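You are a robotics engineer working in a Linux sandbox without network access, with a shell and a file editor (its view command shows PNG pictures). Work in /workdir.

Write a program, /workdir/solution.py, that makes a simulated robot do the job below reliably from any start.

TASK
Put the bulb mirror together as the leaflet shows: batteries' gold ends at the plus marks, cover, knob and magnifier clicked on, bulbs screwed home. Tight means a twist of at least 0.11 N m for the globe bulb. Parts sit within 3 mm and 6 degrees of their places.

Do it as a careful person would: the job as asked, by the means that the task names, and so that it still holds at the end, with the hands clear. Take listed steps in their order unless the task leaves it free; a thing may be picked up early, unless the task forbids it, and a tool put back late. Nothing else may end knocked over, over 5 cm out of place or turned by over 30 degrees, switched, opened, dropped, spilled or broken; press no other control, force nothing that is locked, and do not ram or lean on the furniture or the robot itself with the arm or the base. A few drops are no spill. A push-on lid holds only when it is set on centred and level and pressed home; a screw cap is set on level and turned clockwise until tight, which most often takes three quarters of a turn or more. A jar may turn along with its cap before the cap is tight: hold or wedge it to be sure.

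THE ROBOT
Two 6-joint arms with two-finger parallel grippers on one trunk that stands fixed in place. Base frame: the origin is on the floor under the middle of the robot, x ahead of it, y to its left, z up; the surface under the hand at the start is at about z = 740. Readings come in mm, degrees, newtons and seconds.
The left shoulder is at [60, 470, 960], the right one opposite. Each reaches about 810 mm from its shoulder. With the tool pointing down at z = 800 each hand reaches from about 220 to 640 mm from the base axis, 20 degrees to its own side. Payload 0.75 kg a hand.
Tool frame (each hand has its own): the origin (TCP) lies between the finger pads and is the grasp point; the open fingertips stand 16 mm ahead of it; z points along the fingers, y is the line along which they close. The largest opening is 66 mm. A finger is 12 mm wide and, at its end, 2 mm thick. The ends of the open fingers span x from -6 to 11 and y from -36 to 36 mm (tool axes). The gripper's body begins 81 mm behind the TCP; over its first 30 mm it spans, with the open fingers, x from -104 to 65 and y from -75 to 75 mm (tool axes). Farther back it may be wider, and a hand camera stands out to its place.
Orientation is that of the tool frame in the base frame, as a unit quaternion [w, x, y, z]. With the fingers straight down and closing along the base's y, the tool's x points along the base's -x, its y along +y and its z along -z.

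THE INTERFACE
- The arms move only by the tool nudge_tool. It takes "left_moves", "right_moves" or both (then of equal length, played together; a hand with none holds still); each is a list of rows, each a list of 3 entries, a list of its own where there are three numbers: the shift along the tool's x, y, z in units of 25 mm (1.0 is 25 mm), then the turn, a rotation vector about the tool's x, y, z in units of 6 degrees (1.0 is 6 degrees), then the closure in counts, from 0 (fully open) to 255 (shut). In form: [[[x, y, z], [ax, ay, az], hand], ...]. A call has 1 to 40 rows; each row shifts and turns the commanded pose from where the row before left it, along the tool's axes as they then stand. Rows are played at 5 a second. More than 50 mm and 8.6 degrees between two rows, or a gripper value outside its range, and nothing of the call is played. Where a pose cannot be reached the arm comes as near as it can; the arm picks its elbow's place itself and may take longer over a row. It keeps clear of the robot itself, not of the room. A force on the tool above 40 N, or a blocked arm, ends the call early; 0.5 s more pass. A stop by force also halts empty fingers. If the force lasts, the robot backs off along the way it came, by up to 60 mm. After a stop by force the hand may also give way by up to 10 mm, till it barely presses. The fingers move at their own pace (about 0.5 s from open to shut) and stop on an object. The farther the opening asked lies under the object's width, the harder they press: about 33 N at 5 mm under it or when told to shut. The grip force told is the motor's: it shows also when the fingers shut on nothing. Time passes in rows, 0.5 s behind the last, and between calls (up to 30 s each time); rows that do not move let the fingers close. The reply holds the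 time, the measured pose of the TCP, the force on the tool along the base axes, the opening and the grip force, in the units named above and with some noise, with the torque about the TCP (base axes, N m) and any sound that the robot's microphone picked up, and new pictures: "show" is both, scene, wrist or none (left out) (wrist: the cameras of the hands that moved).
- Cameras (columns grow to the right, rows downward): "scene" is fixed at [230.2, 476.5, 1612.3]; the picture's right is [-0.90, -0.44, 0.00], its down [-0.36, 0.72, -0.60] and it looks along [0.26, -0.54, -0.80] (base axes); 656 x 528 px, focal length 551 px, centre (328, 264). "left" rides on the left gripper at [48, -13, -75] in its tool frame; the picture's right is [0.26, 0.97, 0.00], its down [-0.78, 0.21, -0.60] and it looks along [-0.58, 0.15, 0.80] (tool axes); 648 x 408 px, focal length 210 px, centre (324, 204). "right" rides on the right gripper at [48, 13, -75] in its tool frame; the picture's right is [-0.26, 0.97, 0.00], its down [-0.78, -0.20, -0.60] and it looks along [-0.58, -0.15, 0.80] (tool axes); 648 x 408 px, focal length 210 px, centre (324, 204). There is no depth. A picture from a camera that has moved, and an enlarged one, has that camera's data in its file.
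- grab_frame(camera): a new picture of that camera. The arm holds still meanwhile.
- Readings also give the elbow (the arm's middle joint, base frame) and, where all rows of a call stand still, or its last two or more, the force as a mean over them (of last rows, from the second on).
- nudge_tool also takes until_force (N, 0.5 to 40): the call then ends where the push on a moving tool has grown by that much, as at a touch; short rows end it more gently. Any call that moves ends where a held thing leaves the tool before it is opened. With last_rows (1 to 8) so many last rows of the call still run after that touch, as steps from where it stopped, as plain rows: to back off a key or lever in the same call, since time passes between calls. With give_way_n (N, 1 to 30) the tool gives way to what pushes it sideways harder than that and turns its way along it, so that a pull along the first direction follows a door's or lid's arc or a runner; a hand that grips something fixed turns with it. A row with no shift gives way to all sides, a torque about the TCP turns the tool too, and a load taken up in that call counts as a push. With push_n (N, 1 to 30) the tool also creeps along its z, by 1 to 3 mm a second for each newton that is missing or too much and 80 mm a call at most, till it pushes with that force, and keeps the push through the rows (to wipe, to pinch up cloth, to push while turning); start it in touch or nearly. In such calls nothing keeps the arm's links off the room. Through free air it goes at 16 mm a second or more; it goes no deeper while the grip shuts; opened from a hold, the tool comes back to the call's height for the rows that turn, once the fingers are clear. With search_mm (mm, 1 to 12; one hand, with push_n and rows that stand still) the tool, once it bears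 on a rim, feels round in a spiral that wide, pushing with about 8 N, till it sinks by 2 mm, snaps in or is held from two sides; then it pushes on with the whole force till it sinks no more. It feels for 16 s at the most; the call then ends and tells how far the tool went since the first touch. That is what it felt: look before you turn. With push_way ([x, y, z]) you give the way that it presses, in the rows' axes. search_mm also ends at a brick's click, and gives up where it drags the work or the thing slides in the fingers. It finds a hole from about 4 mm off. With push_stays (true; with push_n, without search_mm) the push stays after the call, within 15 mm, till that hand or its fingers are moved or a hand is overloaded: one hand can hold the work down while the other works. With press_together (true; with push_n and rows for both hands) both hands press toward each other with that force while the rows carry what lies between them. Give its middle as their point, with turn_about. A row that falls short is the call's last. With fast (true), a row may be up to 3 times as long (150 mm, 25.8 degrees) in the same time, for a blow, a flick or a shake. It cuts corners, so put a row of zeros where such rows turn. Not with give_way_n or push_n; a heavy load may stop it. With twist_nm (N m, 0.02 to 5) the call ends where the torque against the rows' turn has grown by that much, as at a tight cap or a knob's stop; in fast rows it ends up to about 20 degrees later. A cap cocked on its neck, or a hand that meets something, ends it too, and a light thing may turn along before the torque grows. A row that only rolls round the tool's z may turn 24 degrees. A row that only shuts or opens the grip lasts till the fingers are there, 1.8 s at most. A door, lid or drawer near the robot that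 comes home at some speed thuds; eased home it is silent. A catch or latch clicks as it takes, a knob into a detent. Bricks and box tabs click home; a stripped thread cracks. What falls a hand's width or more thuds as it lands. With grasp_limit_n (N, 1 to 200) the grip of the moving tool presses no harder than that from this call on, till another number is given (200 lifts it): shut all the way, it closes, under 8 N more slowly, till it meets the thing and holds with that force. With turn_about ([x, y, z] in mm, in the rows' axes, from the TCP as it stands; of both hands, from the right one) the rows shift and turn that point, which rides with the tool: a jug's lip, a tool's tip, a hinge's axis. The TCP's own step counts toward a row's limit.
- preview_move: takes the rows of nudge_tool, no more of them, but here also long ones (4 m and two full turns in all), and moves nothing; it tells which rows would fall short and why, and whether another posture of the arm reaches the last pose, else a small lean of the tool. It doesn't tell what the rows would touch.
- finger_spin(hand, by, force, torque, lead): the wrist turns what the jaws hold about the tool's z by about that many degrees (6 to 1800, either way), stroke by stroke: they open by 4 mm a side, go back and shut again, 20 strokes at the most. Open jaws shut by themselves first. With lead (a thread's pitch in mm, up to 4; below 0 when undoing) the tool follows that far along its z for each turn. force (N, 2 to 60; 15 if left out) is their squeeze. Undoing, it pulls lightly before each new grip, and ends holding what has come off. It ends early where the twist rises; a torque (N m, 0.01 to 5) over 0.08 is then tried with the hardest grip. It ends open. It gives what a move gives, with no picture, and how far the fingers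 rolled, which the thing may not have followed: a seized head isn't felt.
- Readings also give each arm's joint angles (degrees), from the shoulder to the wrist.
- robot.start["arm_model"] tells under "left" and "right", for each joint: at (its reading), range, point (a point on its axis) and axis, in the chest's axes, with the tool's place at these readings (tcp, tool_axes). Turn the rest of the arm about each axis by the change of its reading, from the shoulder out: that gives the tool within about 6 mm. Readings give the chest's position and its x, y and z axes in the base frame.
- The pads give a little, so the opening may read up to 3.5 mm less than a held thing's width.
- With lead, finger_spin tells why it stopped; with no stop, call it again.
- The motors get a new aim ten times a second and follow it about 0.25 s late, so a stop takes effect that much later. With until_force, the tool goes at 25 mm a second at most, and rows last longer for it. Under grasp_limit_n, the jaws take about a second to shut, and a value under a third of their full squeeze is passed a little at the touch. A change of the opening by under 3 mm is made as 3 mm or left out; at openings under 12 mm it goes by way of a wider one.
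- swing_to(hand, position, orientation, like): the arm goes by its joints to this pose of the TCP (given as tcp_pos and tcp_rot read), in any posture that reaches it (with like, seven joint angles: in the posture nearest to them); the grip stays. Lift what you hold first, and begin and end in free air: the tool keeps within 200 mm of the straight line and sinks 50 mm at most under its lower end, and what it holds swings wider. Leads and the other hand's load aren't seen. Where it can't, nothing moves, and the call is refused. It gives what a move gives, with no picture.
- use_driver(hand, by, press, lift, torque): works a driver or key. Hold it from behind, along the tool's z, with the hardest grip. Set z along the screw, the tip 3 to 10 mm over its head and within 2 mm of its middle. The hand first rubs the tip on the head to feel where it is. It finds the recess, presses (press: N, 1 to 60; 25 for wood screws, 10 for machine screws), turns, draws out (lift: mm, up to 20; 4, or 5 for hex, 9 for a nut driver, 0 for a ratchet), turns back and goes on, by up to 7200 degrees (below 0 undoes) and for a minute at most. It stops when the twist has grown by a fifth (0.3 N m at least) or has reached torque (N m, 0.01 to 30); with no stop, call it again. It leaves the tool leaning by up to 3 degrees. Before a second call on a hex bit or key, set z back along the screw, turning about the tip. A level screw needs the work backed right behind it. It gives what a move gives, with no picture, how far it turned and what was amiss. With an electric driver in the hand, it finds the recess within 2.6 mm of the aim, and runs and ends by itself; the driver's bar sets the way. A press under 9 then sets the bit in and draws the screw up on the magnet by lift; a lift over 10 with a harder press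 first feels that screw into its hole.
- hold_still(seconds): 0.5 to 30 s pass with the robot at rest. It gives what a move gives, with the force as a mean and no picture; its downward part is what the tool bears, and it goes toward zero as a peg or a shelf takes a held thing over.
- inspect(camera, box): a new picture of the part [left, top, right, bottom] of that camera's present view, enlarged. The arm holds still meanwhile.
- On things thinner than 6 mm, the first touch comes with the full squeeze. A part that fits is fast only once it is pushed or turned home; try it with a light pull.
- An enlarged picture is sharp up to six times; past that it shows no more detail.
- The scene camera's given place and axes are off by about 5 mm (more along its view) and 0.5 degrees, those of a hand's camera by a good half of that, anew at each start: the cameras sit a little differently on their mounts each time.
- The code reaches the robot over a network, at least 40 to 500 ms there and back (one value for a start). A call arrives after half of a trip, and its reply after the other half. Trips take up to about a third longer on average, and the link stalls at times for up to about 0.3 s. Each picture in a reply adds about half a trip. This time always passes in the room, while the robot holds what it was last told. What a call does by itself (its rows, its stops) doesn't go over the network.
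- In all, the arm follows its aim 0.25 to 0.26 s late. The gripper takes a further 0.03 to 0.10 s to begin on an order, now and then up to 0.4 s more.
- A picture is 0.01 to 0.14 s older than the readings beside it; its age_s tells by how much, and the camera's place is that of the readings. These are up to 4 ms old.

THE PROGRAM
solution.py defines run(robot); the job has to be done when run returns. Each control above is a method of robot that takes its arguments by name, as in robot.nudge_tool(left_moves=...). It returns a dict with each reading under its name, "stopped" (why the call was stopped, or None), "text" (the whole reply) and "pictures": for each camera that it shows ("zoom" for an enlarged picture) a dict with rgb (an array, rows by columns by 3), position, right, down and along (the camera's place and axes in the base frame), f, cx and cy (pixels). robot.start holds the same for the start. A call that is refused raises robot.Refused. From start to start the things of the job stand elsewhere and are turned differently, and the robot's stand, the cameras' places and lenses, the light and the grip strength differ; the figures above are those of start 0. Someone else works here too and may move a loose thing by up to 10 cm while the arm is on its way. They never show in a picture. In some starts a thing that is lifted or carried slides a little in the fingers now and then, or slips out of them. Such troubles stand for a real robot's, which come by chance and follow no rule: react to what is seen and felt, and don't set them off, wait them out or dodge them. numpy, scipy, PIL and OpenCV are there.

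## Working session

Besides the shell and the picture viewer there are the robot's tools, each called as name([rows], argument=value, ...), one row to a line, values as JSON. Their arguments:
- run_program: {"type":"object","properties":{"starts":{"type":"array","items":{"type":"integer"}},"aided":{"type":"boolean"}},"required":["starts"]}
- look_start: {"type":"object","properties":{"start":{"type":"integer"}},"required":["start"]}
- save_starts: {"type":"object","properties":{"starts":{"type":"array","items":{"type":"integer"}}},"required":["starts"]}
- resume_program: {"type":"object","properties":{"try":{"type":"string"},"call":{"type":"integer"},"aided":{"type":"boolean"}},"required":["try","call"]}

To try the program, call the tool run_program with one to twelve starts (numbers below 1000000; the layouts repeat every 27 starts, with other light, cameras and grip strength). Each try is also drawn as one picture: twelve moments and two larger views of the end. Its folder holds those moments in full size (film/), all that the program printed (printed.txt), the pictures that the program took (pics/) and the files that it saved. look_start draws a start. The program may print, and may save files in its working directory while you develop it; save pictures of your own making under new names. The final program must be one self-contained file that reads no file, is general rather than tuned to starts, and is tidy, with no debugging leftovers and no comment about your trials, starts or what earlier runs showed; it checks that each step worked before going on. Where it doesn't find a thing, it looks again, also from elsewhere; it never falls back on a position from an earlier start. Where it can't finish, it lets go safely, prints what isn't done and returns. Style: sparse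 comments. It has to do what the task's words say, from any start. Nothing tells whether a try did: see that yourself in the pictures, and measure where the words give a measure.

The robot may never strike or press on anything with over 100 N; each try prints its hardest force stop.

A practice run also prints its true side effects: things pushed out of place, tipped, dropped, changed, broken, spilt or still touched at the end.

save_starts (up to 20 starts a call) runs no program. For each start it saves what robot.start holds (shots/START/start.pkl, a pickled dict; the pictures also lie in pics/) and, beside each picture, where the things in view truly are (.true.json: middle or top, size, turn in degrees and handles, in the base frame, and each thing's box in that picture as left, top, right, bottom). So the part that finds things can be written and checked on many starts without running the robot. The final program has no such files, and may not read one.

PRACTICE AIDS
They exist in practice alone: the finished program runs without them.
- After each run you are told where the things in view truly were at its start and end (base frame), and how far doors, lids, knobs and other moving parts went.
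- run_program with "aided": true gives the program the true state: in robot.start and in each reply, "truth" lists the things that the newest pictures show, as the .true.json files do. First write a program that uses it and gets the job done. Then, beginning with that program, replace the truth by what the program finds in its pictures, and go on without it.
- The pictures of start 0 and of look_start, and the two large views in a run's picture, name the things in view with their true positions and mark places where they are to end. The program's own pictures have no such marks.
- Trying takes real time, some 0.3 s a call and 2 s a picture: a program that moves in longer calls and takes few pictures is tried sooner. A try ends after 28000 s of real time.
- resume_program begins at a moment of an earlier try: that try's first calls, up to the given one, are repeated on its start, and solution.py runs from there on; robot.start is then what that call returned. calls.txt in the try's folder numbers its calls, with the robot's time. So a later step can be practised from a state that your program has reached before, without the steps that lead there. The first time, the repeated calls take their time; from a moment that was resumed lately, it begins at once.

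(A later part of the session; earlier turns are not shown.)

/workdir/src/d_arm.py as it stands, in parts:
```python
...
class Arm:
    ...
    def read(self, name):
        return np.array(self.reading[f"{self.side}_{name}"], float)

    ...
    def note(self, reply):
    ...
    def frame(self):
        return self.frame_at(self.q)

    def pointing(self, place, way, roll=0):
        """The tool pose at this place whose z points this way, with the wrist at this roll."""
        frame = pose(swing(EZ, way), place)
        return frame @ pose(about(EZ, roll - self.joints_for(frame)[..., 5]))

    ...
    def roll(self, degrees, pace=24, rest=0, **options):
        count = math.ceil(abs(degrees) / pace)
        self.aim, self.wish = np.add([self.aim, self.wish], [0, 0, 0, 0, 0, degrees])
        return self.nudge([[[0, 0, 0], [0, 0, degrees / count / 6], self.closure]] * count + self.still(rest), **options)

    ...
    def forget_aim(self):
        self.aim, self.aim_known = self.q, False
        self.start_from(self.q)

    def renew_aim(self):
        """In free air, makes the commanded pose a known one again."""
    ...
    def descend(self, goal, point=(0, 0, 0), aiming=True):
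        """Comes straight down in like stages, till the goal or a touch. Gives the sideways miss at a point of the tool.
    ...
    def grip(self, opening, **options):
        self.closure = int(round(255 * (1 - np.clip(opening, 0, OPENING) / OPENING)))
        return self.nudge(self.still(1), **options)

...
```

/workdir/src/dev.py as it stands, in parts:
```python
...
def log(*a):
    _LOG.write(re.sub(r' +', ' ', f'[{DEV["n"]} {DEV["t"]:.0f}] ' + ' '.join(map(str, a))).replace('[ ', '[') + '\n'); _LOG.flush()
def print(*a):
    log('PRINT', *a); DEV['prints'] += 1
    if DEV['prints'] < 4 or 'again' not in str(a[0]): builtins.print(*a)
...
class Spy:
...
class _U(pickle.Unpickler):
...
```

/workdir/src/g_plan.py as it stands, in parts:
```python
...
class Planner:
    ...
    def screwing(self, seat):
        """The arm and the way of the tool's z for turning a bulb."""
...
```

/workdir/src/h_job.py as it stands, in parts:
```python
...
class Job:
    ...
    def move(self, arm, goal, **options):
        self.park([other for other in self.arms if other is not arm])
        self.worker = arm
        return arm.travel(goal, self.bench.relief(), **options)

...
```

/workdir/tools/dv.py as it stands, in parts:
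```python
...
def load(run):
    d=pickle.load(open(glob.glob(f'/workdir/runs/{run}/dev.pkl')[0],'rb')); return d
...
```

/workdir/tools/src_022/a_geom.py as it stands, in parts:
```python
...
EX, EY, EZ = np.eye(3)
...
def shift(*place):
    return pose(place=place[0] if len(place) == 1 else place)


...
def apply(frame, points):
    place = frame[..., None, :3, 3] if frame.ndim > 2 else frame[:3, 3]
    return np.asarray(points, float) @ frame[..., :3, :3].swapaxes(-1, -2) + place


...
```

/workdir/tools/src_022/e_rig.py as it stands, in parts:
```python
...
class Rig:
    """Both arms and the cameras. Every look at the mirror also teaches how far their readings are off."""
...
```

```bash
cd /workdir && awk -F'[][ ]' '$2>=305 && $2<=350' runs/026_start3/log.txt | grep -v " mirror [lr]" | cut -c1-150; cat > /tmp/t.py <<'E'
import pickle,glob,re
import numpy as np
rows=[]
for run in sorted(glob.glob('runs/02[06]_*')):
    L=open(run+'/log.txt').read().split('\n')
    try: d=pickle.load(open(run+'/dev.pkl','rb'))
    except Exception: continue
    rec={n:(name,k,r) for n,name,k,r in d['rec']}
    first=False
    for l in L:
        if 'SCREW_HOME' in l: first=True
        m=re.match(r'\[(\d+) \d+\] rolled (-?\d+) of 300 twist (\S+) g (\S+) tilt (\d+)',l)
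        if m and first:
            first=False; n=int(m[1]); name,k,r=rec[n]; s='left' if 'left_moves' in k else 'right'; p=rec[n-1][2]
            rows.append((int(m[5]),run[5:],n,int(m[2]),p[s+'_width'],r[s+'_width'],np.subtract(r[s+'_tcp_pos'],p[s+'_tcp_pos']).round(1).tolist()))
rows.sort()
print(len(rows))
for r in rows:
    if r[0]>=13 or abs(r[5]-r[4])>1.5: print(*r)
E
python3 /tmp/t.py
```

```text
[306 539] text: nudge_tool stopped in row 5 (right hand): the torque grew by the amount asked
[306 539] rolled 79 of 300 twist -0.04 g 1.3 tilt 15
[312 548] rolled 35 of 36 twist 0.13 g 17.1 tilt 16
[318 556] text: nudge_tool stopped in row 6 (right hand): the held thing left the tool
[318 556] rolled 107 of 300 twist -0.01 g 0.0 tilt 16
[325 565] PRINT left bulb 3 could not be gripped; trying again
[326 567] SCREW_HOME left bulb 3
[329 571] fit bulb share 0.79 hits 95 change [0.3 0.2 -0.1 -0.6 -4. 1. ] true-est [-0.5 4.4 -0. ] tilt 0/0
[336 585] text: nudge_tool stopped in row 4 (right hand): the torque grew by the amount asked
[336 585] rolled 70 of 300 twist -0.07 g 7.8 tilt 17
[342 594] rolled 36 of 36 twist 0.06 g 19.2 tilt 16
[348 606] rolled 299 of 300 twist 0.06 g 7.6 tilt 16
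129
8 026_start1 420 300 36.0 34.2 [-0.9, -0.4, -4.0]
8 026_start8 594 299 36.5 34.8 [-0.3, -0.2, -4.7]
9 026_start13 451 300 36.0 34.4 [-3.3, -0.5, -3.5]
13 026_start16 287 299 35.3 33.7 [2.1, -3.3, -6.0]
14 020_start9 252 300 35.1 33.3 [-3.7, -2.3, -5.5]
14 026_start1 350 299 35.3 33.8 [0.6, 0.2, -4.3]
14 026_start8 509 299 35.8 33.2 [1.1, -3.2, -4.2]
16 026_start3 300 299 36.1 33.9 [1.7, -0.6, -4.5]
17 026_start1 281 299 35.6 32.8 [2.2, -4.6, -5.9]
17 026_start3 336 70 36.4 35.6 [1.9, 2.8, 0.4]
18 020_start10 280 299 35.4 35.6 [0.4, -1.2, -1.0]
18 026_start12 636 299 35.6 35.6 [2.3, 0.3, -2.1]
18 026_start5 305 299 35.6 35.8 [-0.2, -0.5, -1.2]
19 020_start12 681 299 36.4 35.9 [2.1, -1.1, 2.1]
19 026_start2 277 300 36.0 33.1 [-3.5, -1.8, -1.0]
20 020_start11 452 299 35.5 34.6 [-1.3, -0.5, -5.0]
20 020_start11 491 3 35.5 35.8 [0.6, 0.3, 0.3]
20 020_start11 513 3 35.5 35.8 [0.2, 0.1, -0.1]
20 020_start11 536 6 35.5 35.5 [2.0, -0.6, 1.8]
20 020_start11 559 3 35.5 35.8 [0.2, 0.0, -0.1]
20 020_start11 581 4 35.5 35.8 [1.1, 0.3, 1.9]
20 020_start11 605 2 35.5 36.2 [0.1, 0.2, -0.3]
20 020_start11 672 5 35.5 36.2 [-0.7, 0.0, -0.3]
20 020_start11 694 5 35.5 35.8 [0.2, 0.0, 0.4]
20 020_start11 764 2 35.5 36.2 [0.3, 0.1, 0.0]
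20 020_start11 809 4 35.5 35.8 [1.0, 0.2, 0.9]
20 026_start13 375 299 35.6 32.9 [-3.5, -3.2, -2.8]
21 020_start11 628 5 35.5 35.2 [2.8, 0.0, 0.6]
21 020_start11 651 3 35.5 35.8 [1.1, 0.2, 0.0]
21 020_start11 717 5 35.5 34.9 [1.4, -0.8, 1.4]
21 020_start11 740 4 35.5 35.8 [0.4, -0.2, 0.1]
21 020_start11 785 4 35.5 35.8 [0.5, -0.1, 0.2]
21 026_start11 566 299 35.5 32.3 [2.1, -3.5, -1.4]
22 026_start11 639 299 35.8 34.9 [1.0, -1.0, -5.0]
```

```bash
cd /workdir && awk -F'[][ ]' '$2>=280 && $2<=372' runs/026_start3/log.txt | cut -c1-170; cat > /tmp/t.py <<'E'
exec(open('tools/dv.py').read())
d=load('026_start3')
for n,name,k,r in d['rec']:
    if 296<=n<=325:
        print(n,name,r.get('time_s'),r.get('right_tcp_pos'),r.get('right_width'),r.get('right_finger_force'),r.get('right_wrist_force'),r.get('right_joint angles')[-1],len(k.get('right_moves',[])))
E
python3 /tmp/t.py
```

```text
[283 493] settle x4 z 787.0 elbow 131 tilt 49 off [0. -0.5 1.2] F [2.2 -1.4 1.6] w 36.4
[286 496] lower x3 z 775.0 elbow 131 tilt 49 off [0.6 -0.8 2.9] F [2.9 -1.2 2.5] w 36.4
[287 497] bear2 from 2.9 off [-0.3 0.2 0.2] F [2.4 -1. 4. ] w 36.4
[290 501] SCREW_HOME left bulb 3
[293 513] mirror r share 0.98 hits 121 innov [0.1 -0.1 0.1 0.4 -0.1 0.1] M [412.2 -95.2 -173. ] true [413.0, -92.0, -173.0]
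[294 513] fit bulb share 0.87 hits 104 change [-0.1 -0.1 -0. 0.1 0.4 3.9] true-est [-0.3 4.4 0.1] tilt 0/0
[300 528] rolled 299 of 300 twist 0.12 g 7.8 tilt 16
[306 539] text: nudge_tool stopped in row 5 (right hand): the torque grew by the amount asked
[306 539] rolled 79 of 300 twist -0.04 g 1.3 tilt 15
[312 548] rolled 35 of 36 twist 0.13 g 17.1 tilt 16
[318 556] text: nudge_tool stopped in row 6 (right hand): the held thing left the tool
[318 556] rolled 107 of 300 twist -0.01 g 0.0 tilt 16
[325 565] PRINT left bulb 3 could not be gripped; trying again
[326 567] SCREW_HOME left bulb 3
[328 571] mirror r share 0.74 hits 102 innov [-0.4 0.1 3. -3.5 -10.1 0.7] M [414.1 -87. -170.1] true [415.0, -81.0, -169.0]
[329 571] fit bulb share 0.79 hits 95 change [0.3 0.2 -0.1 -0.6 -4. 1. ] true-est [-0.5 4.4 -0. ] tilt 0/0
[336 585] text: nudge_tool stopped in row 4 (right hand): the torque grew by the amount asked
[336 585] rolled 70 of 300 twist -0.07 g 7.8 tilt 17
[342 594] rolled 36 of 36 twist 0.06 g 19.2 tilt 16
[348 606] rolled 299 of 300 twist 0.06 g 7.6 tilt 16
[353 617] rolled 299 of 300 twist 0.13 g 8.8 tilt 15
[359 626] text: nudge_tool stopped in row 3 (right hand): the torque grew by the amount asked
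[359 626] rolled 9 of 300 twist -0.19 g 9.1 tilt 15
[365 634] text: nudge_tool stopped in row 4 (right hand): the torque grew by the amount asked
[365 634] rolled 10 of 36 twist -0.17 g 17.8 tilt 16
[370 641] mirror r share 0.75 hits 63 innov [0.3 -0. -0.4 -0.2 0.8 -0.6] M [414.5 -87.3 -170.5] true [415.0, -84.0, -170.0]
[371 641] fit bulb share 0.95 hits 105 change [-0. -0. 0. 0.1 1. -4.9] true-est [-0.4 4.4 0.9] tilt 0/0
[371 641] FETCH left bulb 2
[371 641] pickup left bulb 2 cost 2.2 right [522.4 -316.4 763.1] tilt 41 q [2. 51. 89. 70. 43. 45.]
296 nudge_tool 518.8 [523.1, -40.5, 835.0] 47.6 0.1 [1.7, 1.8, 1.9] -150.1 18
297 nudge_tool 519.7 [522.6, -40.7, 831.7] 47.6 0.0 [1.7, 0.9, 1.3] -150.2 1
298 nudge_tool 520.6 [522.9, -40.6, 827.8] 47.6 0.1 [1.8, 1.2, 1.1] -150.3 1
299 nudge_tool 522.5 [522.8, -41.3, 825.1] 36.1 7.0 [-3.5, -2.3, 1.7] -150.3 1
300 nudge_tool 528.2 [524.5, -41.9, 820.6] 33.9 7.8 [-0.7, -1.1, -0.4] 148.5 13
301 nudge_tool 529.4 [522.3, -42.5, 819.2] 47.9 0.1 [2.1, 0.8, -0.3] 149.9 1
302 nudge_tool 532.7 [521.2, -41.7, 818.8] 47.9 0.0 [0.7, 0.7, 0.7] -149.3 13
303 nudge_tool 533.6 [522.4, -42.4, 818.7] 47.9 0.1 [2.6, 1.4, 0.0] -150.0 1
304 nudge_tool 534.5 [523.4, -42.0, 823.3] 47.9 0.5 [-5.8, -5.8, 0.4] -150.0 1
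305 nudge_tool 536.5 [527.4, -46.0, 822.9] 35.0 7.4 [-0.9, -3.8, 0.6] -150.2 1
306 nudge_tool 538.8 [529.3, -51.9, 820.6] 23.8 1.3 [2.2, -0.2, -0.7] -71.8 13
307 nudge_tool 539.9 [527.9, -51.9, 818.4] 48.2 0.1 [1.2, 0.6, 0.0] -72.1 1
308 swing_to 540.9 [527.8, -51.8, 818.4] 48.2 0.0 [0.3, 0.7, -0.6] -72.2 0
309 nudge_tool 542.1 [529.2, -53.7, 818.8] 48.7 1.6 [2.9, 0.3, -1.3] -99.6 2
310 nudge_tool 543.4 [522.8, -41.9, 817.0] 48.2 0.1 [3.7, 3.4, -0.3] -100.2 3
311 nudge_tool 545.2 [523.5, -39.5, 818.6] 34.7 17.4 [3.7, 3.5, 0.4] -100.2 1
312 nudge_tool 548.3 [522.5, -41.2, 817.1] 34.7 17.1 [2.0, 1.4, 0.3] -65.0 12
313 nudge_tool 549.5 [522.0, -41.4, 817.0] 47.6 0.0 [-0.3, -0.6, -0.6] -64.5 1
314 nudge_tool 551.0 [521.9, -41.1, 815.9] 47.6 0.1 [6.5, 5.9, -0.4] -148.9 4
315 nudge_tool 551.9 [521.2, -41.2, 820.3] 47.6 0.1 [0.7, 0.7, -2.1] -149.7 1
316 nudge_tool 552.9 [523.2, -40.6, 826.3] 47.6 0.1 [-2.3, -1.2, -2.1] -150.2 1
317 nudge_tool 554.5 [522.4, -38.5, 827.4] 36.1 8.0 [1.2, 3.9, 0.1] -150.3 1
318 nudge_tool 556.5 [528.0, -47.5, 827.9] 23.5 0.0 [4.2, 4.0, 0.8] -43.2 13
319 nudge_tool 557.7 [527.3, -48.2, 827.5] 47.6 0.1 [-1.0, -1.0, -0.8] -43.5 1
320 swing_to 558.7 [527.2, -49.0, 827.5] 47.6 0.1 [-3.6, -2.4, -1.0] -43.5 0
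321 nudge_tool 560.0 [527.9, -48.6, 827.5] 47.6 1.0 [3.3, 1.0, -0.3] -99.2 3
322 nudge_tool 561.3 [529.1, -45.7, 826.4] 47.6 0.6 [4.2, 1.4, 2.3] -99.9 3
323 nudge_tool 562.2 [530.1, -44.8, 823.1] 47.9 1.3 [6.6, 2.1, 5.3] -99.4 1
324 nudge_tool 563.1 [530.0, -44.4, 822.5] 47.9 1.5 [6.0, 3.5, 4.8] -99.2 1
325 nudge_tool 565.4 [532.2, -48.1, 823.8] 0.0 0.7 [0.2, -7.2, 7.3] -99.1 1
```

```bash
cd /workdir && cat build.sh; sed -n '563,569p' runs/026_start11/calls.txt; cat > /tmp/t.py <<'E'
exec(open('tools/dv.py').read())
d=load('026_start11')
for n,name,k,r in d['rec']:
    if 565<=n<=568: print(n,name,{a:(b[:1] if isinstance(b,list) else b) for a,b in k.items()})
E
python3 /tmp/t.py
cp solution.py /tmp/solution_026.py
cat > solution.py <<'E'
import numpy as np
def run(robot):
    def show(tag, r):
        p = robot.inspect(camera='right', box=[200, 90, 450, 330])
        t = [t for t in p.get('truth', []) if t['name'] == 'globe bulb']
        t = min(t, key=lambda t: np.linalg.norm(np.subtract(t['centre'], [575, -60, 800])), default=None)
        print(tag, r['right_tcp_pos'], r['right_width'], r['right_finger_force'], r['right_wrist_force'], r['right_joint angles'][-1], t and (t['centre'], t['tilt'], t['yaw']), [l for l in r['text'].split('\n') if 'heard' in l])
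    show('start', robot.start)
    for k in range(6):
        r = robot.nudge_tool(right_moves=[[[0, 0, 0], [0, 0, 300 / 13 / 6], 255]] * (2 + (k == 5)))
        show('roll', r)
    r = robot.nudge_tool(right_moves=[[[0, 0, 0], [0, 0, 0], 70]])
    show('open', r)
    r = robot.hold_still(seconds=1)
    show('wait', r)
E
```

```text
#!/bin/bash
# usage: build.sh dev ['resume=("018_start0",98), stop=lambda job: ...'] | exp [name] | final
cd /workdir
case $1 in
 exp) cat src/[a-w]_*.py src/dev.py src/${2:-exp}.py > solution.py;;
 dev) (cat src/[a-w]_*.py src/dev.py; printf 'def run(robot):\n    dev_run(robot, %s)\n' "$2") > solution.py;;
 final) cat src/[a-w]_*.py > solution.py;;
esac
python -c "import ast;ast.parse(open('solution.py').read())"
563 904.3 s nudge_tool
564 905.1 s nudge_tool
565 906.6 s nudge_tool
566 910.6 s nudge_tool
567 912.0 s nudge_tool
568 915.3 s nudge_tool
569 916.2 s nudge_tool
565 nudge_tool {'right_moves': [[[0, 0, 0], [0, 0, 0], 255]], 'grasp_limit_n': 9}
566 nudge_tool {'right_moves': [[[0, 0, 0], [0, 0, 3.8461538461538463], 255]], 'twist_nm': np.float64(0.10746065934159121)}
567 nudge_tool {'right_moves': [[[0, 0, 0], [0, 0, 0], 70]]}
568 nudge_tool {'right_moves': [[[0, 0, 0], [0, 0, np.float64(-3.8389380967045654)], 70]]}
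```

resume_program(try="026_start11", call=565, aided=true)

```text
start 11: the program ran to its end; ended at 916 s after 17 calls; force stops 0; side effects: none; picture: runs/027_start11/film.png
truly, at the start (base frame, mm): bulb mirror middle [552.0, -123.0, 762.0], turned 8.0 degrees; battery middle [405.0, 143.0, 747.0], turned 31.0 degrees; battery middle [446.0, 70.0, 747.0], turned -152.0 degrees; battery cover middle [470.0, 215.0, 756.0], turned -90.0 degrees; dimmer knob middle [459.0, -356.0, 753.0], turned -15.0 degrees; round magnifier middle [508.0, -547.0, 750.0], turned -173.0 degrees; globe bulb middle [645.0, 287.0, 760.0], turned 161.0 degrees; globe bulb middle [553.0, 237.0, 760.0], turned 105.0 degrees; globe bulb middle [582.0, 118.0, 762.0], turned -167.0 degrees; globe bulb middle [559.0, -345.0, 775.0], turned -80.0 degrees; globe bulb middle [606.0, -411.0, 760.0], turned 54.0 degrees; globe bulb middle [543.0, -476.0, 760.0], turned -62.0 degrees; battery tray middle [565.0, 215.0, 749.0], turned -90.0 degrees
truly, at the end (base frame, mm): bulb mirror middle [460.0, -162.0, 761.0], turned 3.0 degrees; battery middle [462.0, -254.0, 776.0], turned 2.0 degrees; battery middle [406.0, -257.0, 775.0], turned 3.0 degrees; battery cover middle [434.0, -255.0, 776.0], turned -177.0 degrees; dimmer knob middle [549.0, -250.0, 774.0], turned -74.0 degrees; round magnifier middle [505.0, -176.0, 776.0], turned -65.0 degrees; globe bulb middle [645.0, 287.0, 760.0], turned 161.0 degrees; globe bulb middle [553.0, 237.0, 760.0], turned 106.0 degrees; globe bulb middle [573.0, -67.0, 805.0], turned -34.0 degrees; globe bulb middle [338.0, -77.0, 795.0], turned -86.0 degrees; globe bulb middle [344.0, -207.0, 795.0], turned -83.0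 degrees; globe bulb middle [341.0, -142.0, 795.0], turned -130.0 degrees; battery tray middle [565.0, 215.0, 749.0], turned -90.0 degrees; mirror leaflet middle [869.0, -202.0, 873.0], turned -98.0 degrees; bulb tray middle [524.0, -417.0, 749.0], turned -80.0 degrees
start [570.5, -70.7, 818.2] 35.5 7.5 [-0.5, -0.3, 4.7] -149.8 ([574.0, -68.0, 805.0], 1, -93.0) []
roll [572.5, -71.9, 818.2] 35.5 7.9 [0.1, -0.4, 2.5] -104.6 ([574.0, -70.0, 806.0], 6, -138.0) []
roll [573.2, -71.6, 818.6] 34.9 6.4 [2.3, 1.7, 0.9] -58.7 ([573.0, -70.0, 807.0], 6, 174.0) []
roll [574.1, -72.8, 818.3] 35.5 7.1 [-2.1, -3.4, 0.0] -12.5 ([574.0, -70.0, 807.0], 7, 128.0) []
roll [574.1, -74.9, 817.1] 33.3 6.2 [-4.2, -4.1, 0.5] 34.4 ([574.0, -71.0, 809.0], 11, 83.0) []
roll [573.3, -75.8, 815.0] 33.0 5.2 [-0.1, -2.2, 2.6] 80.1 ([573.0, -73.0, 808.0], 14, 37.0) []
roll [573.1, -75.0, 814.9] 32.6 8.6 [-0.1, -1.9, 0.9] 149.1 ([572.0, -72.0, 809.0], 12, -32.0) []
open [571.6, -72.0, 815.2] 47.7 0.0 [-3.8, -3.7, 0.5] 149.9 ([573.0, -67.0, 805.0], 0, -34.0) []
wait [571.5, -71.9, 815.1] 47.7 0.1 [-2.8, -2.4, 0.3] 150.0 ([573.0, -67.0, 805.0], 0, -34.0) []
```

```bash
cd /workdir && cat > src/exp.py <<'E'
def run(robot):
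    global _ROBOT, _SPY
    _ROBOT, _SPY = robot, Spy(robot)
    now = robot.start
    _SPY.start = pickle.load(open('/workdir/runs/026_start11/start.pkl', 'rb'))
    job = _U(open('/workdir/runs/026_start11/ck_557.pkl', 'rb')).load()
    job.rig.left.errors, job.rig.right.errors = job.rig.state[Rig.LEFT], job.rig.state[Rig.RIGHT]
    seat = [s for s in job.bench.seats if s.filled and not s.done][0]
    arm, way = job.planner.screwing(seat)
    arm.note(now); arm.forget_aim()
    def show(tag):
        p = robot.inspect(camera='right', box=[200, 90, 450, 330])
        t = [t for t in p.get('truth', []) if t['name'] == 'globe bulb']
        t = min(t, key=lambda t: np.linalg.norm(np.subtract(t['centre'], [575, -60, 800])), default=None)
        builtins.print(tag, arm.frame[:3, 3], arm.width, arm.read('finger_force'), arm.read('wrist_force'), round(arm.q[5]), t and (t['centre'], t['tilt'], t['yaw']))
    def tool(roll, height):
        return arm.pointing(apply(job.rig.mirror @ seat.pose, height * EZ), way, roll) @ shift(0, 0, -9)
    arm.grip(48); arm.renew_aim()
    job.move(arm, tool(-115, 14))
    arm.descend(tool(-115, 8))
    show('at')
    arm.grip(0, grasp_limit_n=9)
    show('gripped')
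    for k in range(4):
        arm.roll(15, 8, rest=1); show('roll')
    for k in range(4):
        arm.roll(50); show('roll')
    arm.grip(48); show('open')
E
./build.sh exp
```

```text
(no output)
```

resume_program(try="026_start11", call=565, aided=true)

```text
start 11: the program ran to its end; ended at 927 s after 26 calls; force stops 0; side effects: none; picture: runs/028_start11/film.png
truly, at the start (base frame, mm): bulb mirror middle [552.0, -123.0, 762.0], turned 8.0 degrees; battery middle [405.0, 143.0, 747.0], turned 31.0 degrees; battery middle [446.0, 70.0, 747.0], turned -152.0 degrees; battery cover middle [470.0, 215.0, 756.0], turned -90.0 degrees; dimmer knob middle [459.0, -356.0, 753.0], turned -15.0 degrees; round magnifier middle [508.0, -547.0, 750.0], turned -173.0 degrees; globe bulb middle [645.0, 287.0, 760.0], turned 161.0 degrees; globe bulb middle [553.0, 237.0, 760.0], turned 105.0 degrees; globe bulb middle [582.0, 118.0, 762.0], turned -167.0 degrees; globe bulb middle [559.0, -345.0, 775.0], turned -80.0 degrees; globe bulb middle [606.0, -411.0, 760.0], turned 54.0 degrees; globe bulb middle [543.0, -476.0, 760.0], turned -62.0 degrees; battery tray middle [565.0, 215.0, 749.0], turned -90.0 degrees
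truly, at the end (base frame, mm): bulb mirror middle [458.0, -165.0, 761.0], turned 2.0 degrees; battery cover middle [432.0, -258.0, 776.0], turned -177.0 degrees; dimmer knob middle [547.0, -253.0, 774.0], turned -74.0 degrees; round magnifier middle [502.0, -179.0, 776.0], turned -65.0 degrees; globe bulb middle [645.0, 287.0, 760.0], turned 161.0 degrees; globe bulb middle [553.0, 237.0, 760.0], turned 106.0 degrees; globe bulb middle [572.0, -70.0, 803.0], turned 4.0 degrees; globe bulb middle [336.0, -79.0, 795.0], turned -86.0 degrees; globe bulb middle [341.0, -209.0, 795.0], turned -83.0 degrees; globe bulb middle [339.0, -144.0, 795.0], turned -130.0 degrees; battery tray middle [565.0, 215.0, 749.0], turned -90.0 degrees; mirror leaflet middle [869.0, -202.0, 873.0], turned -98.0 degrees; bulb tray middle [524.0, -417.0, 749.0], turned -80.0 degrees
at [573.  -67.4 826.5] 47.4 0.0 [ 1.8 -0.4  1.6] -115 ([573.0, -66.0, 805.0], 0, -94.0)
gripped [572.5 -67.4 822.4] 35.8 7.5 [1.  1.2 5.5] -115 ([574.0, -67.0, 805.0], 0, -95.0)
roll [571.6 -68.3 822.6] 35.8 7.4 [-2.7 -1.4  1.5] -100 ([573.0, -67.0, 805.0], 1, -111.0)
roll [571.7 -68.3 822.3] 35.8 7.4 [-3.  -2.1  1.8] -85 ([573.0, -67.0, 805.0], 0, -127.0)
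roll [572.  -68.2 821.7] 35.8 6.6 [-3.  -2.   5.1] -70 ([573.0, -67.0, 805.0], 0, -144.0)
roll [572.  -68.3 821.5] 35.5 7.0 [-3.2 -1.5  0.7] -55 ([573.0, -67.0, 805.0], 0, -160.0)
roll [571.1 -69.  820.8] 35.2 5.6 [-7.7 -5.7  0. ] -6 ([573.0, -67.0, 804.0], 0, 151.0)
roll [569.6 -67.3 817.3] 34.6 8.2 [-0.4  0.1 -0.7] 44 ([573.0, -67.0, 804.0], 1, 105.0)
roll [569.7 -67.2 816.6] 34.2 6.9 [ 0.1  1.3 -0.6] 94 ([572.0, -70.0, 804.0], 1, 55.0)
roll [571.4 -68.2 816.2] 34.6 6.9 [ 0.4  0.2 -0.7] 144 ([572.0, -70.0, 803.0], 1, 5.0)
open [571.2 -68.2 816. ] 48.3 0.1 [0.8 1.  1.2] 145 ([572.0, -70.0, 803.0], 0, 4.0)
```

```bash
cd /workdir; cat src/c_models.py | sed -n 1,139p; python3 - <<'E'
import json,glob
for f in glob.glob('/workdir/shots/4/pics/*scene*.true.json'):
    for t in json.load(open(f)):
        if 'bulb' in t['name'] or 'tray' in t['name']: print(t['name'],t.get('centre'),t.get('yaw'),t.get('tilt'))
E
```

```text
# ---------------------------------------------------------------- shapes

BRIGHTER, DARKER, BLUER = (0.3, 0.35, 0.35), (-0.4, -0.3, -0.3), (-0.3, 0.3, 1.0)


def circle(radius, z=0.0, count=48):
    a = np.linspace(0, 2 * math.pi, count, endpoint=False)
    return np.column_stack([radius * np.cos(a), radius * np.sin(a), np.full(count, z)])


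def lathe(*rings):
    return np.vstack([circle(radius, z) for radius, z in rings])


def box(x, y, z):
    return np.array([(a, b, c) for a in x for b in y for c in z], float)


def rounded(x0, x1, y0, y1, radius, z=0.0, spacing=4.0):
    """Points and outward normals round a rectangle with round corners."""
    corners = [(x1 - radius, y1 - radius), (x0 + radius, y1 - radius),
               (x0 + radius, y0 + radius), (x1 - radius, y0 + radius)]
    points, normals = [], []
    for k, corner in enumerate(corners):
        a, b = np.array([*corner, z]), np.array([*corners[(k + 1) % 4], z])
        for normal in about(EZ, 90 * k + np.arange(0, 91, 22.5)) @ EX:
            points.append(a + radius * normal)
            normals.append(normal)
        for u in np.linspace(0, 1, int(norm(b - a) / spacing) + 2)[1:-1]:
            points.append(a + (b - a) * u + radius * normal)
            normals.append(normal)
    return np.array(points), np.array(normals)


def flat_edge(frame, points, normals, style):
    return apply(frame, points), np.cross(EZ, normals) @ frame[:3, :3].T, style


# The fingers, in the tool's frame, for the +y finger with y counted from its tip.
FINGER_EDGES = [((15.2, 17.4, -19.1), (8.3, 3.5, 14.2), 24), ((5.4, 0.05, 16.7), (0.5, 0.05, 16.7), 5),
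                ((-2.9, 0.3, 13.6), (-23.2, 5.8, -44.0), 34)]
FINGER_PIECES = [np.array([(7.9, 0, 16.7), (7.9, 2.8, 16.7), (-2, 0, 16.7), (-2, 2.8, 16.7),
                           (18, 4, -30), (17.5, 22, -30), (-18, 4.5, -30), (-18, 22, -30)]),
                 np.array([(17, 4, -28), (17, 36, -26), (-18, 4.5, -30), (-18, 36, -26),
                           (24, 8, -50), (23, 50, -42), (27, 8, -80), (27, 75, -80), (-36, 7, -80), (-36, 75, -80)])]


def fingers(width):
    return [(piece + [0, width / 2, 0]) * [1, side, 1] for piece in FINGER_PIECES for side in (1, -1)]


def skin(corners, counts):
    """A grid of points over the faces of a body with these eight corners."""
    shares = box(*[np.linspace(0, 1, count) for count in counts])
    shares = shares[((shares == 0) | (shares == 1)).any(1)]
    weights = np.stack([1 - shares, shares], -1).swapaxes(0, 1)
    return np.einsum("na,nb,nc,abcx->nx", *weights, np.reshape(corners, (2, 2, 2, 3)))


FINGER_SKIN = np.vstack([
    skin(FINGER_PIECES[0], (11, 3, 2)),
    skin(np.vstack([box((-20, 20), (4, 25), (-33,)), box((-28, 32), (6, 28), (-50,))]), (3, 3, 2)),
    skin(box((-22, 22), (6, 28), (-70, -60)), (3, 2, 2))])
BODY_SKIN = np.vstack([
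    skin(box((-21, 21), (-76, 76), (-98, -73)), (3, 13, 2)), skin(box((-108, -33), (-24, 24), (-140, -96)), (6, 3, 3)),
    skin(box((30, 68), (-25, 25), (-93, -70)), (3, 4, 2)), skin(box((-38, 38), (-38, 38), (-240, -125)), (3, 3, 4))])


def hand_skin(opening, *closing):
    """Points on the hand at this opening, and on its fingertips as they pass narrower ones."""
    tip = FINGER_SKIN[FINGER_SKIN[:, 2] > 10]
    finger = np.vstack([FINGER_SKIN + opening / 2 * EY] + [tip + width / 2 * EY for width in closing])
    return np.vstack([finger, finger * [1, -1, 1], BODY_SKIN])


def finger_edges(width):
    points, ways = [], []
    for side in (1, -1):
        for a, b, count in FINGER_EDGES:
            points.append((np.linspace(a, b, count) + [0, width / 2, 0]) * [1, side, 1])
            ways.append(np.tile(unit(np.subtract(b, a)) * [side, 1, side], (count, 1)))
    return np.vstack(points), np.vstack(ways)


# The mirror, in its own frame: the origin is the middle of its top face.
MIRROR_TOP = TABLE + 26
SOCKET_TOP = 17.6
LEFT_SOCKETS = [np.array([-118.0, y, 0]) for y in (90, 25, -40)]
RIGHT_SOCKETS = [np.array([118.0, y, 0]) for y in (90, 25, -40)]
SOCKETS = LEFT_SOCKETS + RIGHT_SOCKETS
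BAYS = [np.array([x, -92.0, 0]) for x in (-1.5, -58.5)]
KNOB_PEG, MAGNIFIER_PEG = np.array([85.0, -92, 0]), np.array([44.0, -16, 0])
MIRROR_PIECES = [box((-150, 150), (-118, 118), (-26, 0)), box((-90, 30), (-103, -81), (0, 3)),
                 *[socket + lathe((12.5, 0), (12.5, SOCKET_TOP)) for socket in SOCKETS],
                 *[peg + lathe((3, 0), (3, 8)) for peg in (KNOB_PEG, MAGNIFIER_PEG)],
                 *[bay + box((x - 1, x + 1), (-8, 8), (0, 14.6)) for bay in BAYS for x in (-27, 27)],
                 *[bay + box((x - 2, x + 2), (-10, 10), (0, 11)) for bay in BAYS for x in (-18.5, 18.5)]]
BODY_EDGE = rounded(-150, 150, -118, 118, 12.3, spacing=6)
FRAME_EDGE = rounded(-86, 86, -59, 109, 6.2)
GLASS_EDGE = rounded(-83, 83, -56, 106, 3.2, 0.2, spacing=6)
HOLDER_EDGE = rounded(-90, 30, -103, -81, 2, spacing=5)


def mirror_edges(view, frame):
    eye = apply(inv(frame), view.eye)
    yield flat_edge(frame, *FRAME_EDGE, (None, "white", BLUER))

    points, normals = GLASS_EDGE
    wide = norm(view.project(apply(frame, points + 3 * normals)) - view.project(apply(frame, points)), axis=1) > 4
    yield flat_edge(frame, points[wide], normals[wide], (None, "copper", (1, 0, -1)))

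    points, normals = BODY_EDGE
    outward = ((eye - points) * normals).sum(1)
    points = points - 1.6 * np.where((outward < -eye[2])[:, None], normals, EZ)
    yield flat_edge(frame, points[outward < 0], normals[outward < 0], ("white", None, DARKER))
    open_side = outward > 0.35 * eye[2]
    yield flat_edge(frame, points[open_side] - 24.4 * EZ, normals[open_side], ("grey", "other", (-1.5, 1, 0.3)))

    points, normals = HOLDER_EDGE
    far = ((eye - points) * normals).sum(1) < 0
    plain = ~far | ((abs(normals[:, 1]) > 0.99) & (abs(abs(points[:, 0] + 30) - 28.5) < 8))
    yield flat_edge(frame, (points + 3 * np.outer(far, EZ))[plain], normals[plain], ("dark", "white", BRIGHTER))

    rim = circle(1, 0, 20)
    for socket in SOCKETS:
        if view.f * 25 / norm(eye - socket) > 18:
            yield flat_edge(frame, socket + 12.3 * rim + SOCKET_TOP * EZ, rim, (None, "white", BRIGHTER))


def mirror_probes(view):
    white = view.layer("white")
    copper = cv2.dilate(view.layer("copper"), np.ones((3, 3)))
    face = np.vstack([rounded(-143, 143, -113, 113.5, 10, spacing=14)[0], rounded(-95, 95, -68, 113.5, 6, spacing=14)[0]])
    return [(face, white, 1.0), (rounded(-162, 162, -130, 130, 20, -8, 14)[0], 1 - white, 0.7),
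            (rounded(-76, 76, -49, 99, 3, spacing=16)[0], 1 - white, 0.4),
            (rounded(-84.5, 84.5, -57.5, 107.5, 5, spacing=10)[0], copper, 0.5),
            (rounded(-84, 24, -97, -87, 2, 5, spacing=12)[0], 1 - white, 0.3)]Traceback (most recent call last):
  File "<stdin>", line 4, in <module>
TypeError: string indices must be integers, not 'str'
```

```bash
cd /workdir && cat src/c_parts.py src/e_rig.py
```

```text
# ---------------------------------------------------------------- the parts

class Kind:
    """A sort of part. Its origin is the point that the pads take, and its z is up once it is fitted.

    pieces: convex bodies with their colours; inside, around: marks for finding it on the table;
    rest: the origin's height over the surface; depth: where along the tool's z the pads take it.
    """

    def __init__(self, name, count, pieces, inside, around, rest, width, depth, turns=(0,), face=None):
        self.name, self.count, self.pieces, self.inside, self.around = name, count, pieces, inside, around
        self.rest, self.width, self.turns, self.face = rest, width, turns, face
        self.contact = np.array([2.6, 0, depth])
        self.hull = np.vstack([points for points, _ in pieces])
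        self.size = norm(self.hull[:, :2], axis=1).max()

    def outlines(self, view, frame):
        nearer = []
        placed = [(apply(frame, points), colour) for points, colour in self.pieces]
        for points, colour in sorted(placed, key=lambda piece: norm(piece[0].mean(0) - view.eye)):
            rim, ways = outline(view, points, max(2, 1.2 * view.scale(points[0])))
            shown = [all(cv2.pointPolygonTest(hull, tuple(pixel), True) < -1 for hull in nearer) for pixel in view.project(rim)]
            nearer.append(cv2.convexHull(view.project(points).astype("f4")))
            if any(shown):
                yield rim[shown], ways[shown], (colour, "other", None)

    def edges(self, view, frame):
        if self.face is None:
            yield from self.outlines(view, frame)
            return
        yield flat_edge(frame, self.face, unit(self.face * [1, 1, 0]), (None, None, None))
        face = cv2.convexHull(view.project(apply(frame, self.face)).astype("f4"))
        for rim, ways, style in self.outlines(view, frame):
            apart = [cv2.pointPolygonTest(face, tuple(pixel), True) < -3.5 for pixel in view.project(rim)]
            yield rim[apart], ways[apart], style

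    def probes(self, view, frame):
        """Marks just inside and outside the part's outline, as it shows at this pose."""
        probes = []
        for rim, ways, (colour, _, _) in self.outlines(view, frame):
            for offsets, layer in (((-1.5, -4), view.layer(colour)), ((1.5, 4), 1 - view.layer(colour))):
                marks = np.vstack([beside(view, rim[::3], ways[::3], mm) for mm in offsets])
                probes.append((apply(inv(frame), marks), layer, len(marks) / 100))
        return probes

    def seek(self, view, guess, slack):
        return search(view, self.probes(view, guess), guess, slack, count=280, rounds=5)

    def fit(self, views, guess, slack, start=None):
        scale = views[-1].scale(guess[:3, 3])
        return Fit(views, self.edges, guess, slack, [int(np.clip(round(mm * scale), 2, 12)) for mm in (2.4, 1.4, 0.9)], start)


def ball(radius, lowest):
    heights = np.linspace(lowest, radius, 900)
    a = np.arange(900) * math.pi * (3 - 5 ** 0.5)
    ring = np.sqrt(radius ** 2 - heights ** 2)
    return np.vstack([np.column_stack([ring * np.cos(a), ring * np.sin(a), heights]), circle(ring[0], lowest)])


ALONG_X = about(EY, 90).T
GLOBE, BULB_TIP = 19.0, np.array([0, 0, -42.0])
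BATTERY = Kind("battery", 2, [(lathe((7, -25), (7, 8)) @ ALONG_X, "navy"), (lathe((7, 8), (7, 23.7)) @ ALONG_X, "gold")],
               [(box((-19, -13, -7, 0), (-2, 2), (0,)), "navy"), (box((13, 16, 19), (-2, 2), (0,)), "gold")],
               rounded(-34, 34, -16, 16, 6, spacing=8)[0], rest=7, width=12.8, depth=12, turns=range(0, 360, 15))
COVER = Kind("cover", 1, [(np.vstack([rounded(-63, 63, -14.5, 14.5, 4, z, 200)[0] for z in (-14, 7.5)]), "salmon")],
             [(rounded(-56, 56, -8, 8, 2, spacing=10)[0], "salmon")],
             rounded(-78, 78, -30, 30, 8, spacing=12)[0], rest=14, width=28.1, depth=9, turns=range(0, 180, 10))
KNOB = Kind("knob", 1, [(lathe((13.6, -10), (14, 4.5), (12.5, 6)), "amber")], [(lathe((4, 0), (9, 0)), "amber")],
            circle(24), rest=10, width=27, depth=11, face=circle(12.7, 6))
MAGNIFIER = Kind("magnifier", 1, [(lathe((27.5, -4), (28, 5), (27, 6)), "steel")], [(lathe((10, 0), (19, 0), (24, 0)), "steel")],
                 circle(39), rest=14, width=54.5, depth=10, face=circle(26, 6, 72))
BULB = Kind("bulb", 6, [(ball(GLOBE + 0.05, -15), "cream"), (lathe((11.7, -15), (10.1, -20), (7.7, -24.2)), "thing"),
                        (lathe((6.6, -24.2), (6.6, -38.2), (5.3, -40.6), (2.5, -42.4)), "steel")],
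            [(lathe((7, 0), (14, 0)), "cream")], circle(33), rest=GLOBE, width=34.5, depth=10)
BARE_GLOBE = Kind("globe", 0, [(ball(GLOBE + 0.05, -GLOBE), "cream")], BULB.inside, BULB.around, GLOBE, 0, 0)
KINDS = (BATTERY, COVER, KNOB, MAGNIFIER, BULB)
LYING, RING_HEIGHT = 73.0, 42.0
CRESTS = -26.7 - 2.85 * np.arange(5)


def stem_score(view, frames):
    """How well a bulb's neck and cap, at each of these poses, cover what sticks out from its globe."""
    stem = 2 * view.layer("thing") - 1
    globe = apply(frames[0], 1.08 * BARE_GLOBE.hull)
    cv2.fillConvexPoly(stem, cv2.convexHull(view.project(globe).round().astype("i4")), 0)
    inside = np.vstack([circle(r, z, 6) for r, z in ((6, -21), (4, -27), (4, -32), (3, -38))])
    beside = np.vstack([circle(r, z, 8) for r, z in ((13, -29), (12, -37), (3, -48))])
    cover, spill = (view.read(stem * view.free, view.project(apply(frames, points))).mean(1) for points in (inside, beside))
    return cover - 0.6 * spill


def bulb_guess(view, guess, floor):
    """Fits the globe, then tries the bulb standing in a ring and lying every way."""
    slack = (0.01, 0.01, 0.01, 9, 9, 13)
    guess = pose(place=view.on_plane(view.project(guess[:3, 3]), floor + GLOBE + 9))
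    globe = BARE_GLOBE.fit([view], guess, slack, BARE_GLOBE.seek(view, guess, slack))
    centre, doubt = globe.pose[:3, 3], globe.doubt()[2] + 2 + 2 / view.scale(guess[:3, 3]) ** 2
    turns = np.array([about(EZ, yaw) @ about(EY, lean) for yaw in range(0, 360, 6) for lean in (LYING, 88)])
    choices = []
    for height, leans in ((floor + GLOBE, turns), (floor + RING_HEIGHT, np.eye(3)[None])):
        frames = pose(leans, view.on_plane(view.project(centre), height))
        score = stem_score(view, frames) - 0.08 * (angle(leans[:, 2], EZ) > 80) - 0.12 * ((centre[2] - height) / doubt) ** 2
        choices.append((score.max(), frames[score.argmax()]))
    return max(choices, key=lambda choice: choice[0])[1]


def cap_score(view, frame, turns):
    """How well the rings of a bulb's thread and the outlines of its neck and cap show, with the bulb turned by each of these."""
    frames = frame @ pose(turns)

    def read(image, points):
        return view.read(image, view.project(apply(frames, points.reshape(-1, 3)))).reshape(len(frames), *points.shape[:-1], -1)

    ring = 6.35 * about(EZ, heading(apply(inv(frame), view.eye)) + np.arange(-60, 61, 15)) @ EX
    light = np.log(view.image.mean(2) + 20)
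    upper, lower = (read(light, ring + (CRESTS[:, None, None] + mm) * EZ)[..., 0] for mm in (0.55, -0.7))
    steps = np.tanh((upper - lower) / 0.15).mean(1)
    score = np.maximum(steps, -0.6 * steps).mean(1)
    for rim, ways, (colour, _, _) in BULB.outlines(view, frame):
        inner, outer = (read(view.image, apply(inv(frame), beside(view, rim[::2], ways[::2], mm))) for mm in (-0.4, 0.4))
        score += {"cream": 0, "thing": 0.6, "steel": 0.8}[colour] * np.tanh(norm(inner - outer, axis=-1) / 35).mean(1)
    return score


def aim_cap(view, frame):
    """Turns a bulb about its globe till its cap lies on the one in the picture. Gives the pose and its score."""
    for span, step in ((18, 1.0), (1.5, 0.3)):
        turns = rot(box(*[np.arange(-span, span + 0.01, step)] * 2, (0,)))
        score = cap_score(view, frame, turns)
        frame = frame @ pose(turns[score.argmax()])
    return frame, score.max()


def find_cap(view, frame):
    """Turns a lying bulb round if its cap shows clearly better on another side."""
    def turned(degrees):
        return pose(about(EZ, degrees) @ frame[:3, :3], frame[:3, 3])

    frames, scores = zip(*[aim_cap(view, turned(degrees)) for degrees in range(0, 360, 30)])
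    if max(scores) < max(scores[0] + 0.4, 1.4):
        return frame
    return turned(heading(frames[np.argmax(scores)][:3, 2]) - heading(frame[:3, 2]))


def rest_slack(kind, frame):
    """How far a part that lies on a known surface may be off a guess."""
    if kind is BULB:
        return (2, 2, 0.01, 4, 4, 2) if frame[2, 2] > 0.9 else (8, 6, 0.01, 2, 4, 4)
    return 0.3, 0.3, 8 if len(kind.turns) > 1 else 0.01, 6, 6, 1.2


def perch_slack(kind):
    """The same for a part on the mirror, where it may lie on something."""
    return {BATTERY: (0.3, 10, 6, 4, 4, 6), COVER: (6, 5, 4, 4, 4, 6), BULB: (10, 10, 0.01, 5, 5, 5)}.get(kind, (6, 6, 0.01, 4, 4, 5))


def spot(view, kinds, floor_under, background):
    """The loose parts in a view, as (kind, pose, score). Those found are left hidden in it."""
    found = []
    for _ in range(2):
        choices, before = [], len(found)
        for kind in kinds:
            marks = [(points, view.layer(colour), 1 / len(kind.inside)) for points, colour in kind.inside]
            marks.append((kind.around, background, 0.8))
            for guess, _ in sweep(view, marks, TABLE + 3 + kind.rest, kind.turns)[:kind.count + 2]:
                place = guess[:3, 3]
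                if norm(place - view.eye) > 2.4 * view.f or angle(view.eye - place, EZ) > 58 or agreement(view, marks, guess) < 0.58:
                    continue
                floor = floor_under(place)
                if kind is BULB:
                    guess = start = bulb_guess(view, guess, floor)
                else:
                    guess = pose(guess[:3, :3], view.on_plane(view.project(place), floor + kind.rest))
                    start = kind.seek(view, guess, rest_slack(kind, guess))
                fit = kind.fit([view], guess, rest_slack(kind, guess), start)
                choices.append((kind, fit, (BARE_GLOBE if kind is BULB else kind).probes(view, fit.pose)))
        while choices:
            scores = [0.75 * agreement(view, probes, fit.pose) + 0.25 * fit.share for _, fit, probes in choices]
            kind, fit, _ = choices.pop(np.argmax(scores))
            if max(scores) > 0.55:
                found.append((kind, fit.pose, max(scores)))
                hide_part(view, kind, fit.pose)
        kinds = [BULB] if any(kind is BULB for kind, _, _ in found[before:]) else []
    return found


def hide_part(view, kind, frame, margin=2):
    for points, _ in kind.pieces:
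        view.hide(apply(frame, points), margin)


# ---------------------------------------------------------------- cameras and their calibration

def mount_by_fingers(arm, view):
    """The hand camera's true place, from where the fingers show in its picture."""
    points, ways = finger_edges(arm.width)
    tool = view.frame @ inv(arm.mount)
    dark = view.layer("dark")
    marks = [apply(inv(tool), beside(view, apply(tool, points), ways @ tool[:3, :3].T, mm)) for mm in (-1, 1, -2.7, 3)]
    start = search(view, list(zip(marks, (dark, 1 - dark) * 2, (1, 1, 0.5, 0.5))), tool, (0.1, 0.1, 0.1, 3, 3, 3))

    def edges(_, frame):
        yield apply(frame, points), ways @ frame[:3, :3].T, ("dark", None, BRIGHTER)

    fit = Fit([view], edges, start, (0.25, 0.25, 0.25, 4, 4, 4), (4, 3, 2))
    return inv(fit.pose) @ view.frame, fit.share


class Rig:
    """Both arms and the cameras. Every look at the mirror also teaches how far their readings are off."""

    LEFT, RIGHT, SCENE, MIRROR = slice(0, 18), slice(18, 36), slice(36, 42), slice(42, 45)

    def __init__(self, robot):
        self.robot = robot
        self.left, self.right = self.arms = Arm(robot, "left"), Arm(robot, "right")
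        self.state = np.zeros(45)
        self.left.errors, self.right.errors = self.state[self.LEFT], self.state[self.RIGHT]
        self.spread = spread_of(np.r_[ARM_DOUBT, ARM_DOUBT, 0.5, 0.5, 0.5, 5, 5, 7, 50, 50, 20])
        self.balance = {name: View(picture).table_colour() for name, picture in robot.start["pictures"].items()}

    def mirror_at(self, state):
        x, y, turn = state[self.MIRROR]
        return flat(x, y, MIRROR_TOP, turn)

    @property
    def mirror(self):
        return self.mirror_at(self.state)

    def expect_mirror(self, frame, doubt):
        self.state[self.MIRROR] = *frame[:2, 3], heading(frame[:, 0])
        self.spread[self.MIRROR], self.spread[:, self.MIRROR] = 0, 0
        self.doubt_mirror(doubt)

    def doubt_mirror(self, mm):
        self.spread[self.MIRROR, self.MIRROR] += spread_of([mm, mm, mm / 2.5])

    def scene_view(self, picture):
        given = View.given(picture)
        view = View(picture, given @ moved(self.state[self.SCENE]), self.balance["scene"])
        view.frame_at, view.arm = lambda state: given @ moved(state[self.SCENE]), None
        for arm in self.arms:
            for piece in arm_pieces(arm):
                view.hide(piece)
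        return view

    def hand_view(self, arm, picture, masked=True):
        q, part = backward(arm.reported(picture)), self.LEFT if arm is self.left else self.RIGHT
        view = View(picture, arm.frame_at(q) @ arm.mount, self.balance[arm.side])
        view.frame_at, view.arm, view.tool = lambda state: arm.frame_at(q, state[part]) @ arm.mount, arm, arm.frame_at(q)
        for piece in fingers(arm.width) if masked else ():
            view.hide(apply(view.tool, piece))
        return view

    def look(self, arm, reply=None):
        reply = reply or arm.call("grab_frame", camera=arm.side)
        view = self.hand_view(arm, reply["pictures"][arm.side])
        if arm.load:
            hide_part(view, arm.load.kind, view.tool @ arm.load.pose, 5)
        return view

    def overview(self):
        return self.scene_view(self.robot.grab_frame(camera="scene")["pictures"]["scene"])

    def zoom(self, arm, points, most=6):
        """An enlarged picture that holds these points, from a hand's camera or, with no arm, the scene's."""
        name = arm.side if arm else "scene"
        whole = View(self.robot.start["pictures"][name], arm.frame @ arm.mount if arm else None)
        pixels, size = whole.project(points), np.array([whole.width, whole.height])
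        half = size / 2 * np.clip((np.ptp(pixels, axis=0) / size).max(), 1 / most, 1)
        middle = np.clip((pixels.min(0) + pixels.max(0)) / 2, half, size - half)
        window = [int(v) for v in np.r_[middle - half, middle + half].round()]
        picture = self.robot.inspect(camera=name, box=window)["pictures"]["zoom"]
        return self.hand_view(arm, picture) if arm else self.scene_view(picture)

    def fit_mirror(self, view, least=0.72):
        """Fits the mirror in a view and learns from it. Gives its pose as this view has it, or None."""
        def misfit(state, seen):
            return step_of(inv(seen) @ inv(view.frame_at(state)) @ self.mirror_at(state))

        def foresee(state, seen):
            slopes = slopes_of(lambda x: misfit(x, seen), state)
            play = np.r_[JOINT_PLAY, np.zeros(12), JOINT_PLAY, np.zeros(21)]
            return slopes, slopes @ spread_of(play) @ slopes.T + spread_of([0.05, 0.05, 0.05, 0.2, 0.2, 0.2])

        view.frame = view.frame_at(self.state)
        slopes, noise = foresee(self.state, inv(view.frame) @ self.mirror)
        slack = 2 * (slopes @ self.spread @ slopes.T + noise) + spread_of([0.3, 0.3, 0.3, 1, 1, 1])
        fit = Fit([view], mirror_edges, self.mirror, slack)
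        for _ in range(3):
            if fit.share < 0.87:
                start = search(view, mirror_probes(view), self.mirror, slack)
                fit = max(fit, Fit([view], mirror_edges, self.mirror, slack, start=start), key=lambda f: f.share)
        view.fit = fit
        if fit.share < least or fit.hits < 40:
            return None
        seen, state = inv(view.frame) @ fit.pose, self.state
        for _ in range(3):
            slopes, noise = foresee(state, seen)
            gain = self.spread @ slopes.T @ inv(slopes @ self.spread @ slopes.T + noise + inv(fit.firmness))
            state = self.state + gain @ (slopes @ (state - self.state) - misfit(state, seen))
        self.state[:] = state
        self.spread -= gain @ slopes @ self.spread
        view.frame = view.frame_at(state)
        if view.arm:
            view.tool = view.frame @ inv(view.arm.mount)
        return view.frame @ seen

    def parking_place(self, arm):
        """Where the arm hides least of the table from the scene camera."""
        view, choices = View(self.robot.start["pictures"]["scene"]), []
        for place in box((200, 280), arm.sign * np.array([330, 420, 510]), (940, 1020)):
            goal = arm.pointing(place, -EZ)
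            view.free[:] = 1
            for piece in arm_pieces(arm, arm.joints_for(goal)):
                view.hide(piece)
            if leeway(arm.joints_for(goal)) > 0:
                choices.append((view.sees(GROUND[WORKPLACE]).mean() + abs(place[1]) * 1e-5, goal))
        return max(choices, key=lambda choice: choice[0])[1]

    def blank_view(self, arm):
        """What the hand's camera sees past its fingers, in the tool's frame."""
        view = View(self.robot.start["pictures"][arm.side], arm.mount)
        for piece in fingers(OPENING):
            view.hide(piece, 6)
        return view

    def viewpoints(self, arm, marks, distance, roll=0, rolls=120):
        """Poses from which the hand's camera sees these points from about this far, with the fault of each."""
        count, middle, view = 800, marks.mean(0), self.blank_view(arm)
        outward = np.outer(CHANCE.uniform(0, 1.1, count) ** 2, unit((middle - arm.shoulder) * [1, 1, 0]))
        ways = unit(CHANCE.normal(0, 0.2, (count, 3)) * [1, 1, 0] + outward - EZ)
        turns = arm.pointing(middle, ways, roll + CHANCE.uniform(-rolls, rolls, count))[:, :3, :3]
        spots = view.eye + distance * unit(view.ray(CHANCE.uniform([240, 50], [410, 180], (count, 2))))
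        frames = pose(turns, middle) @ shift(-spots)
        joints = arm.joints_for(frames)
        fault = 3 * (1 - view.sees(apply(inv(frames), marks)).mean(1)) + angle(ways, -EZ) / 100
        fault += angle((frames @ arm.mount)[:, :3, 3] - middle, EZ) / 60 + abs(joints - arm.q).max(1) / 600
        return frames, fault + 9 * (leeway(joints) < 3)


WORKPLACE = (abs(GROUND[..., 0] - 540) < 230) & (abs(GROUND[..., 1] + 100) < 540)


def arm_pieces(arm, q=None):
    """Convex pieces that together hold the arm."""
    q = arm.q if q is None else q
    tool, elbow = arm.frame_at(q), arm.shoulder + forward(q)[1]
    wrist, ball = apply(tool, -HAND * EZ), 55 * np.vstack([np.eye(3), -np.eye(3), box(*[(-0.6, 0.6)] * 3)])
    return [np.vstack([arm.shoulder + 1.3 * ball, elbow + ball]), np.vstack([elbow + ball, wrist + ball]),
            apply(tool, box((-104, 70), (-75, 75), (-170, -70))), apply(tool, box((-20, 20), (-50, 50), (-70, 17)))]
```

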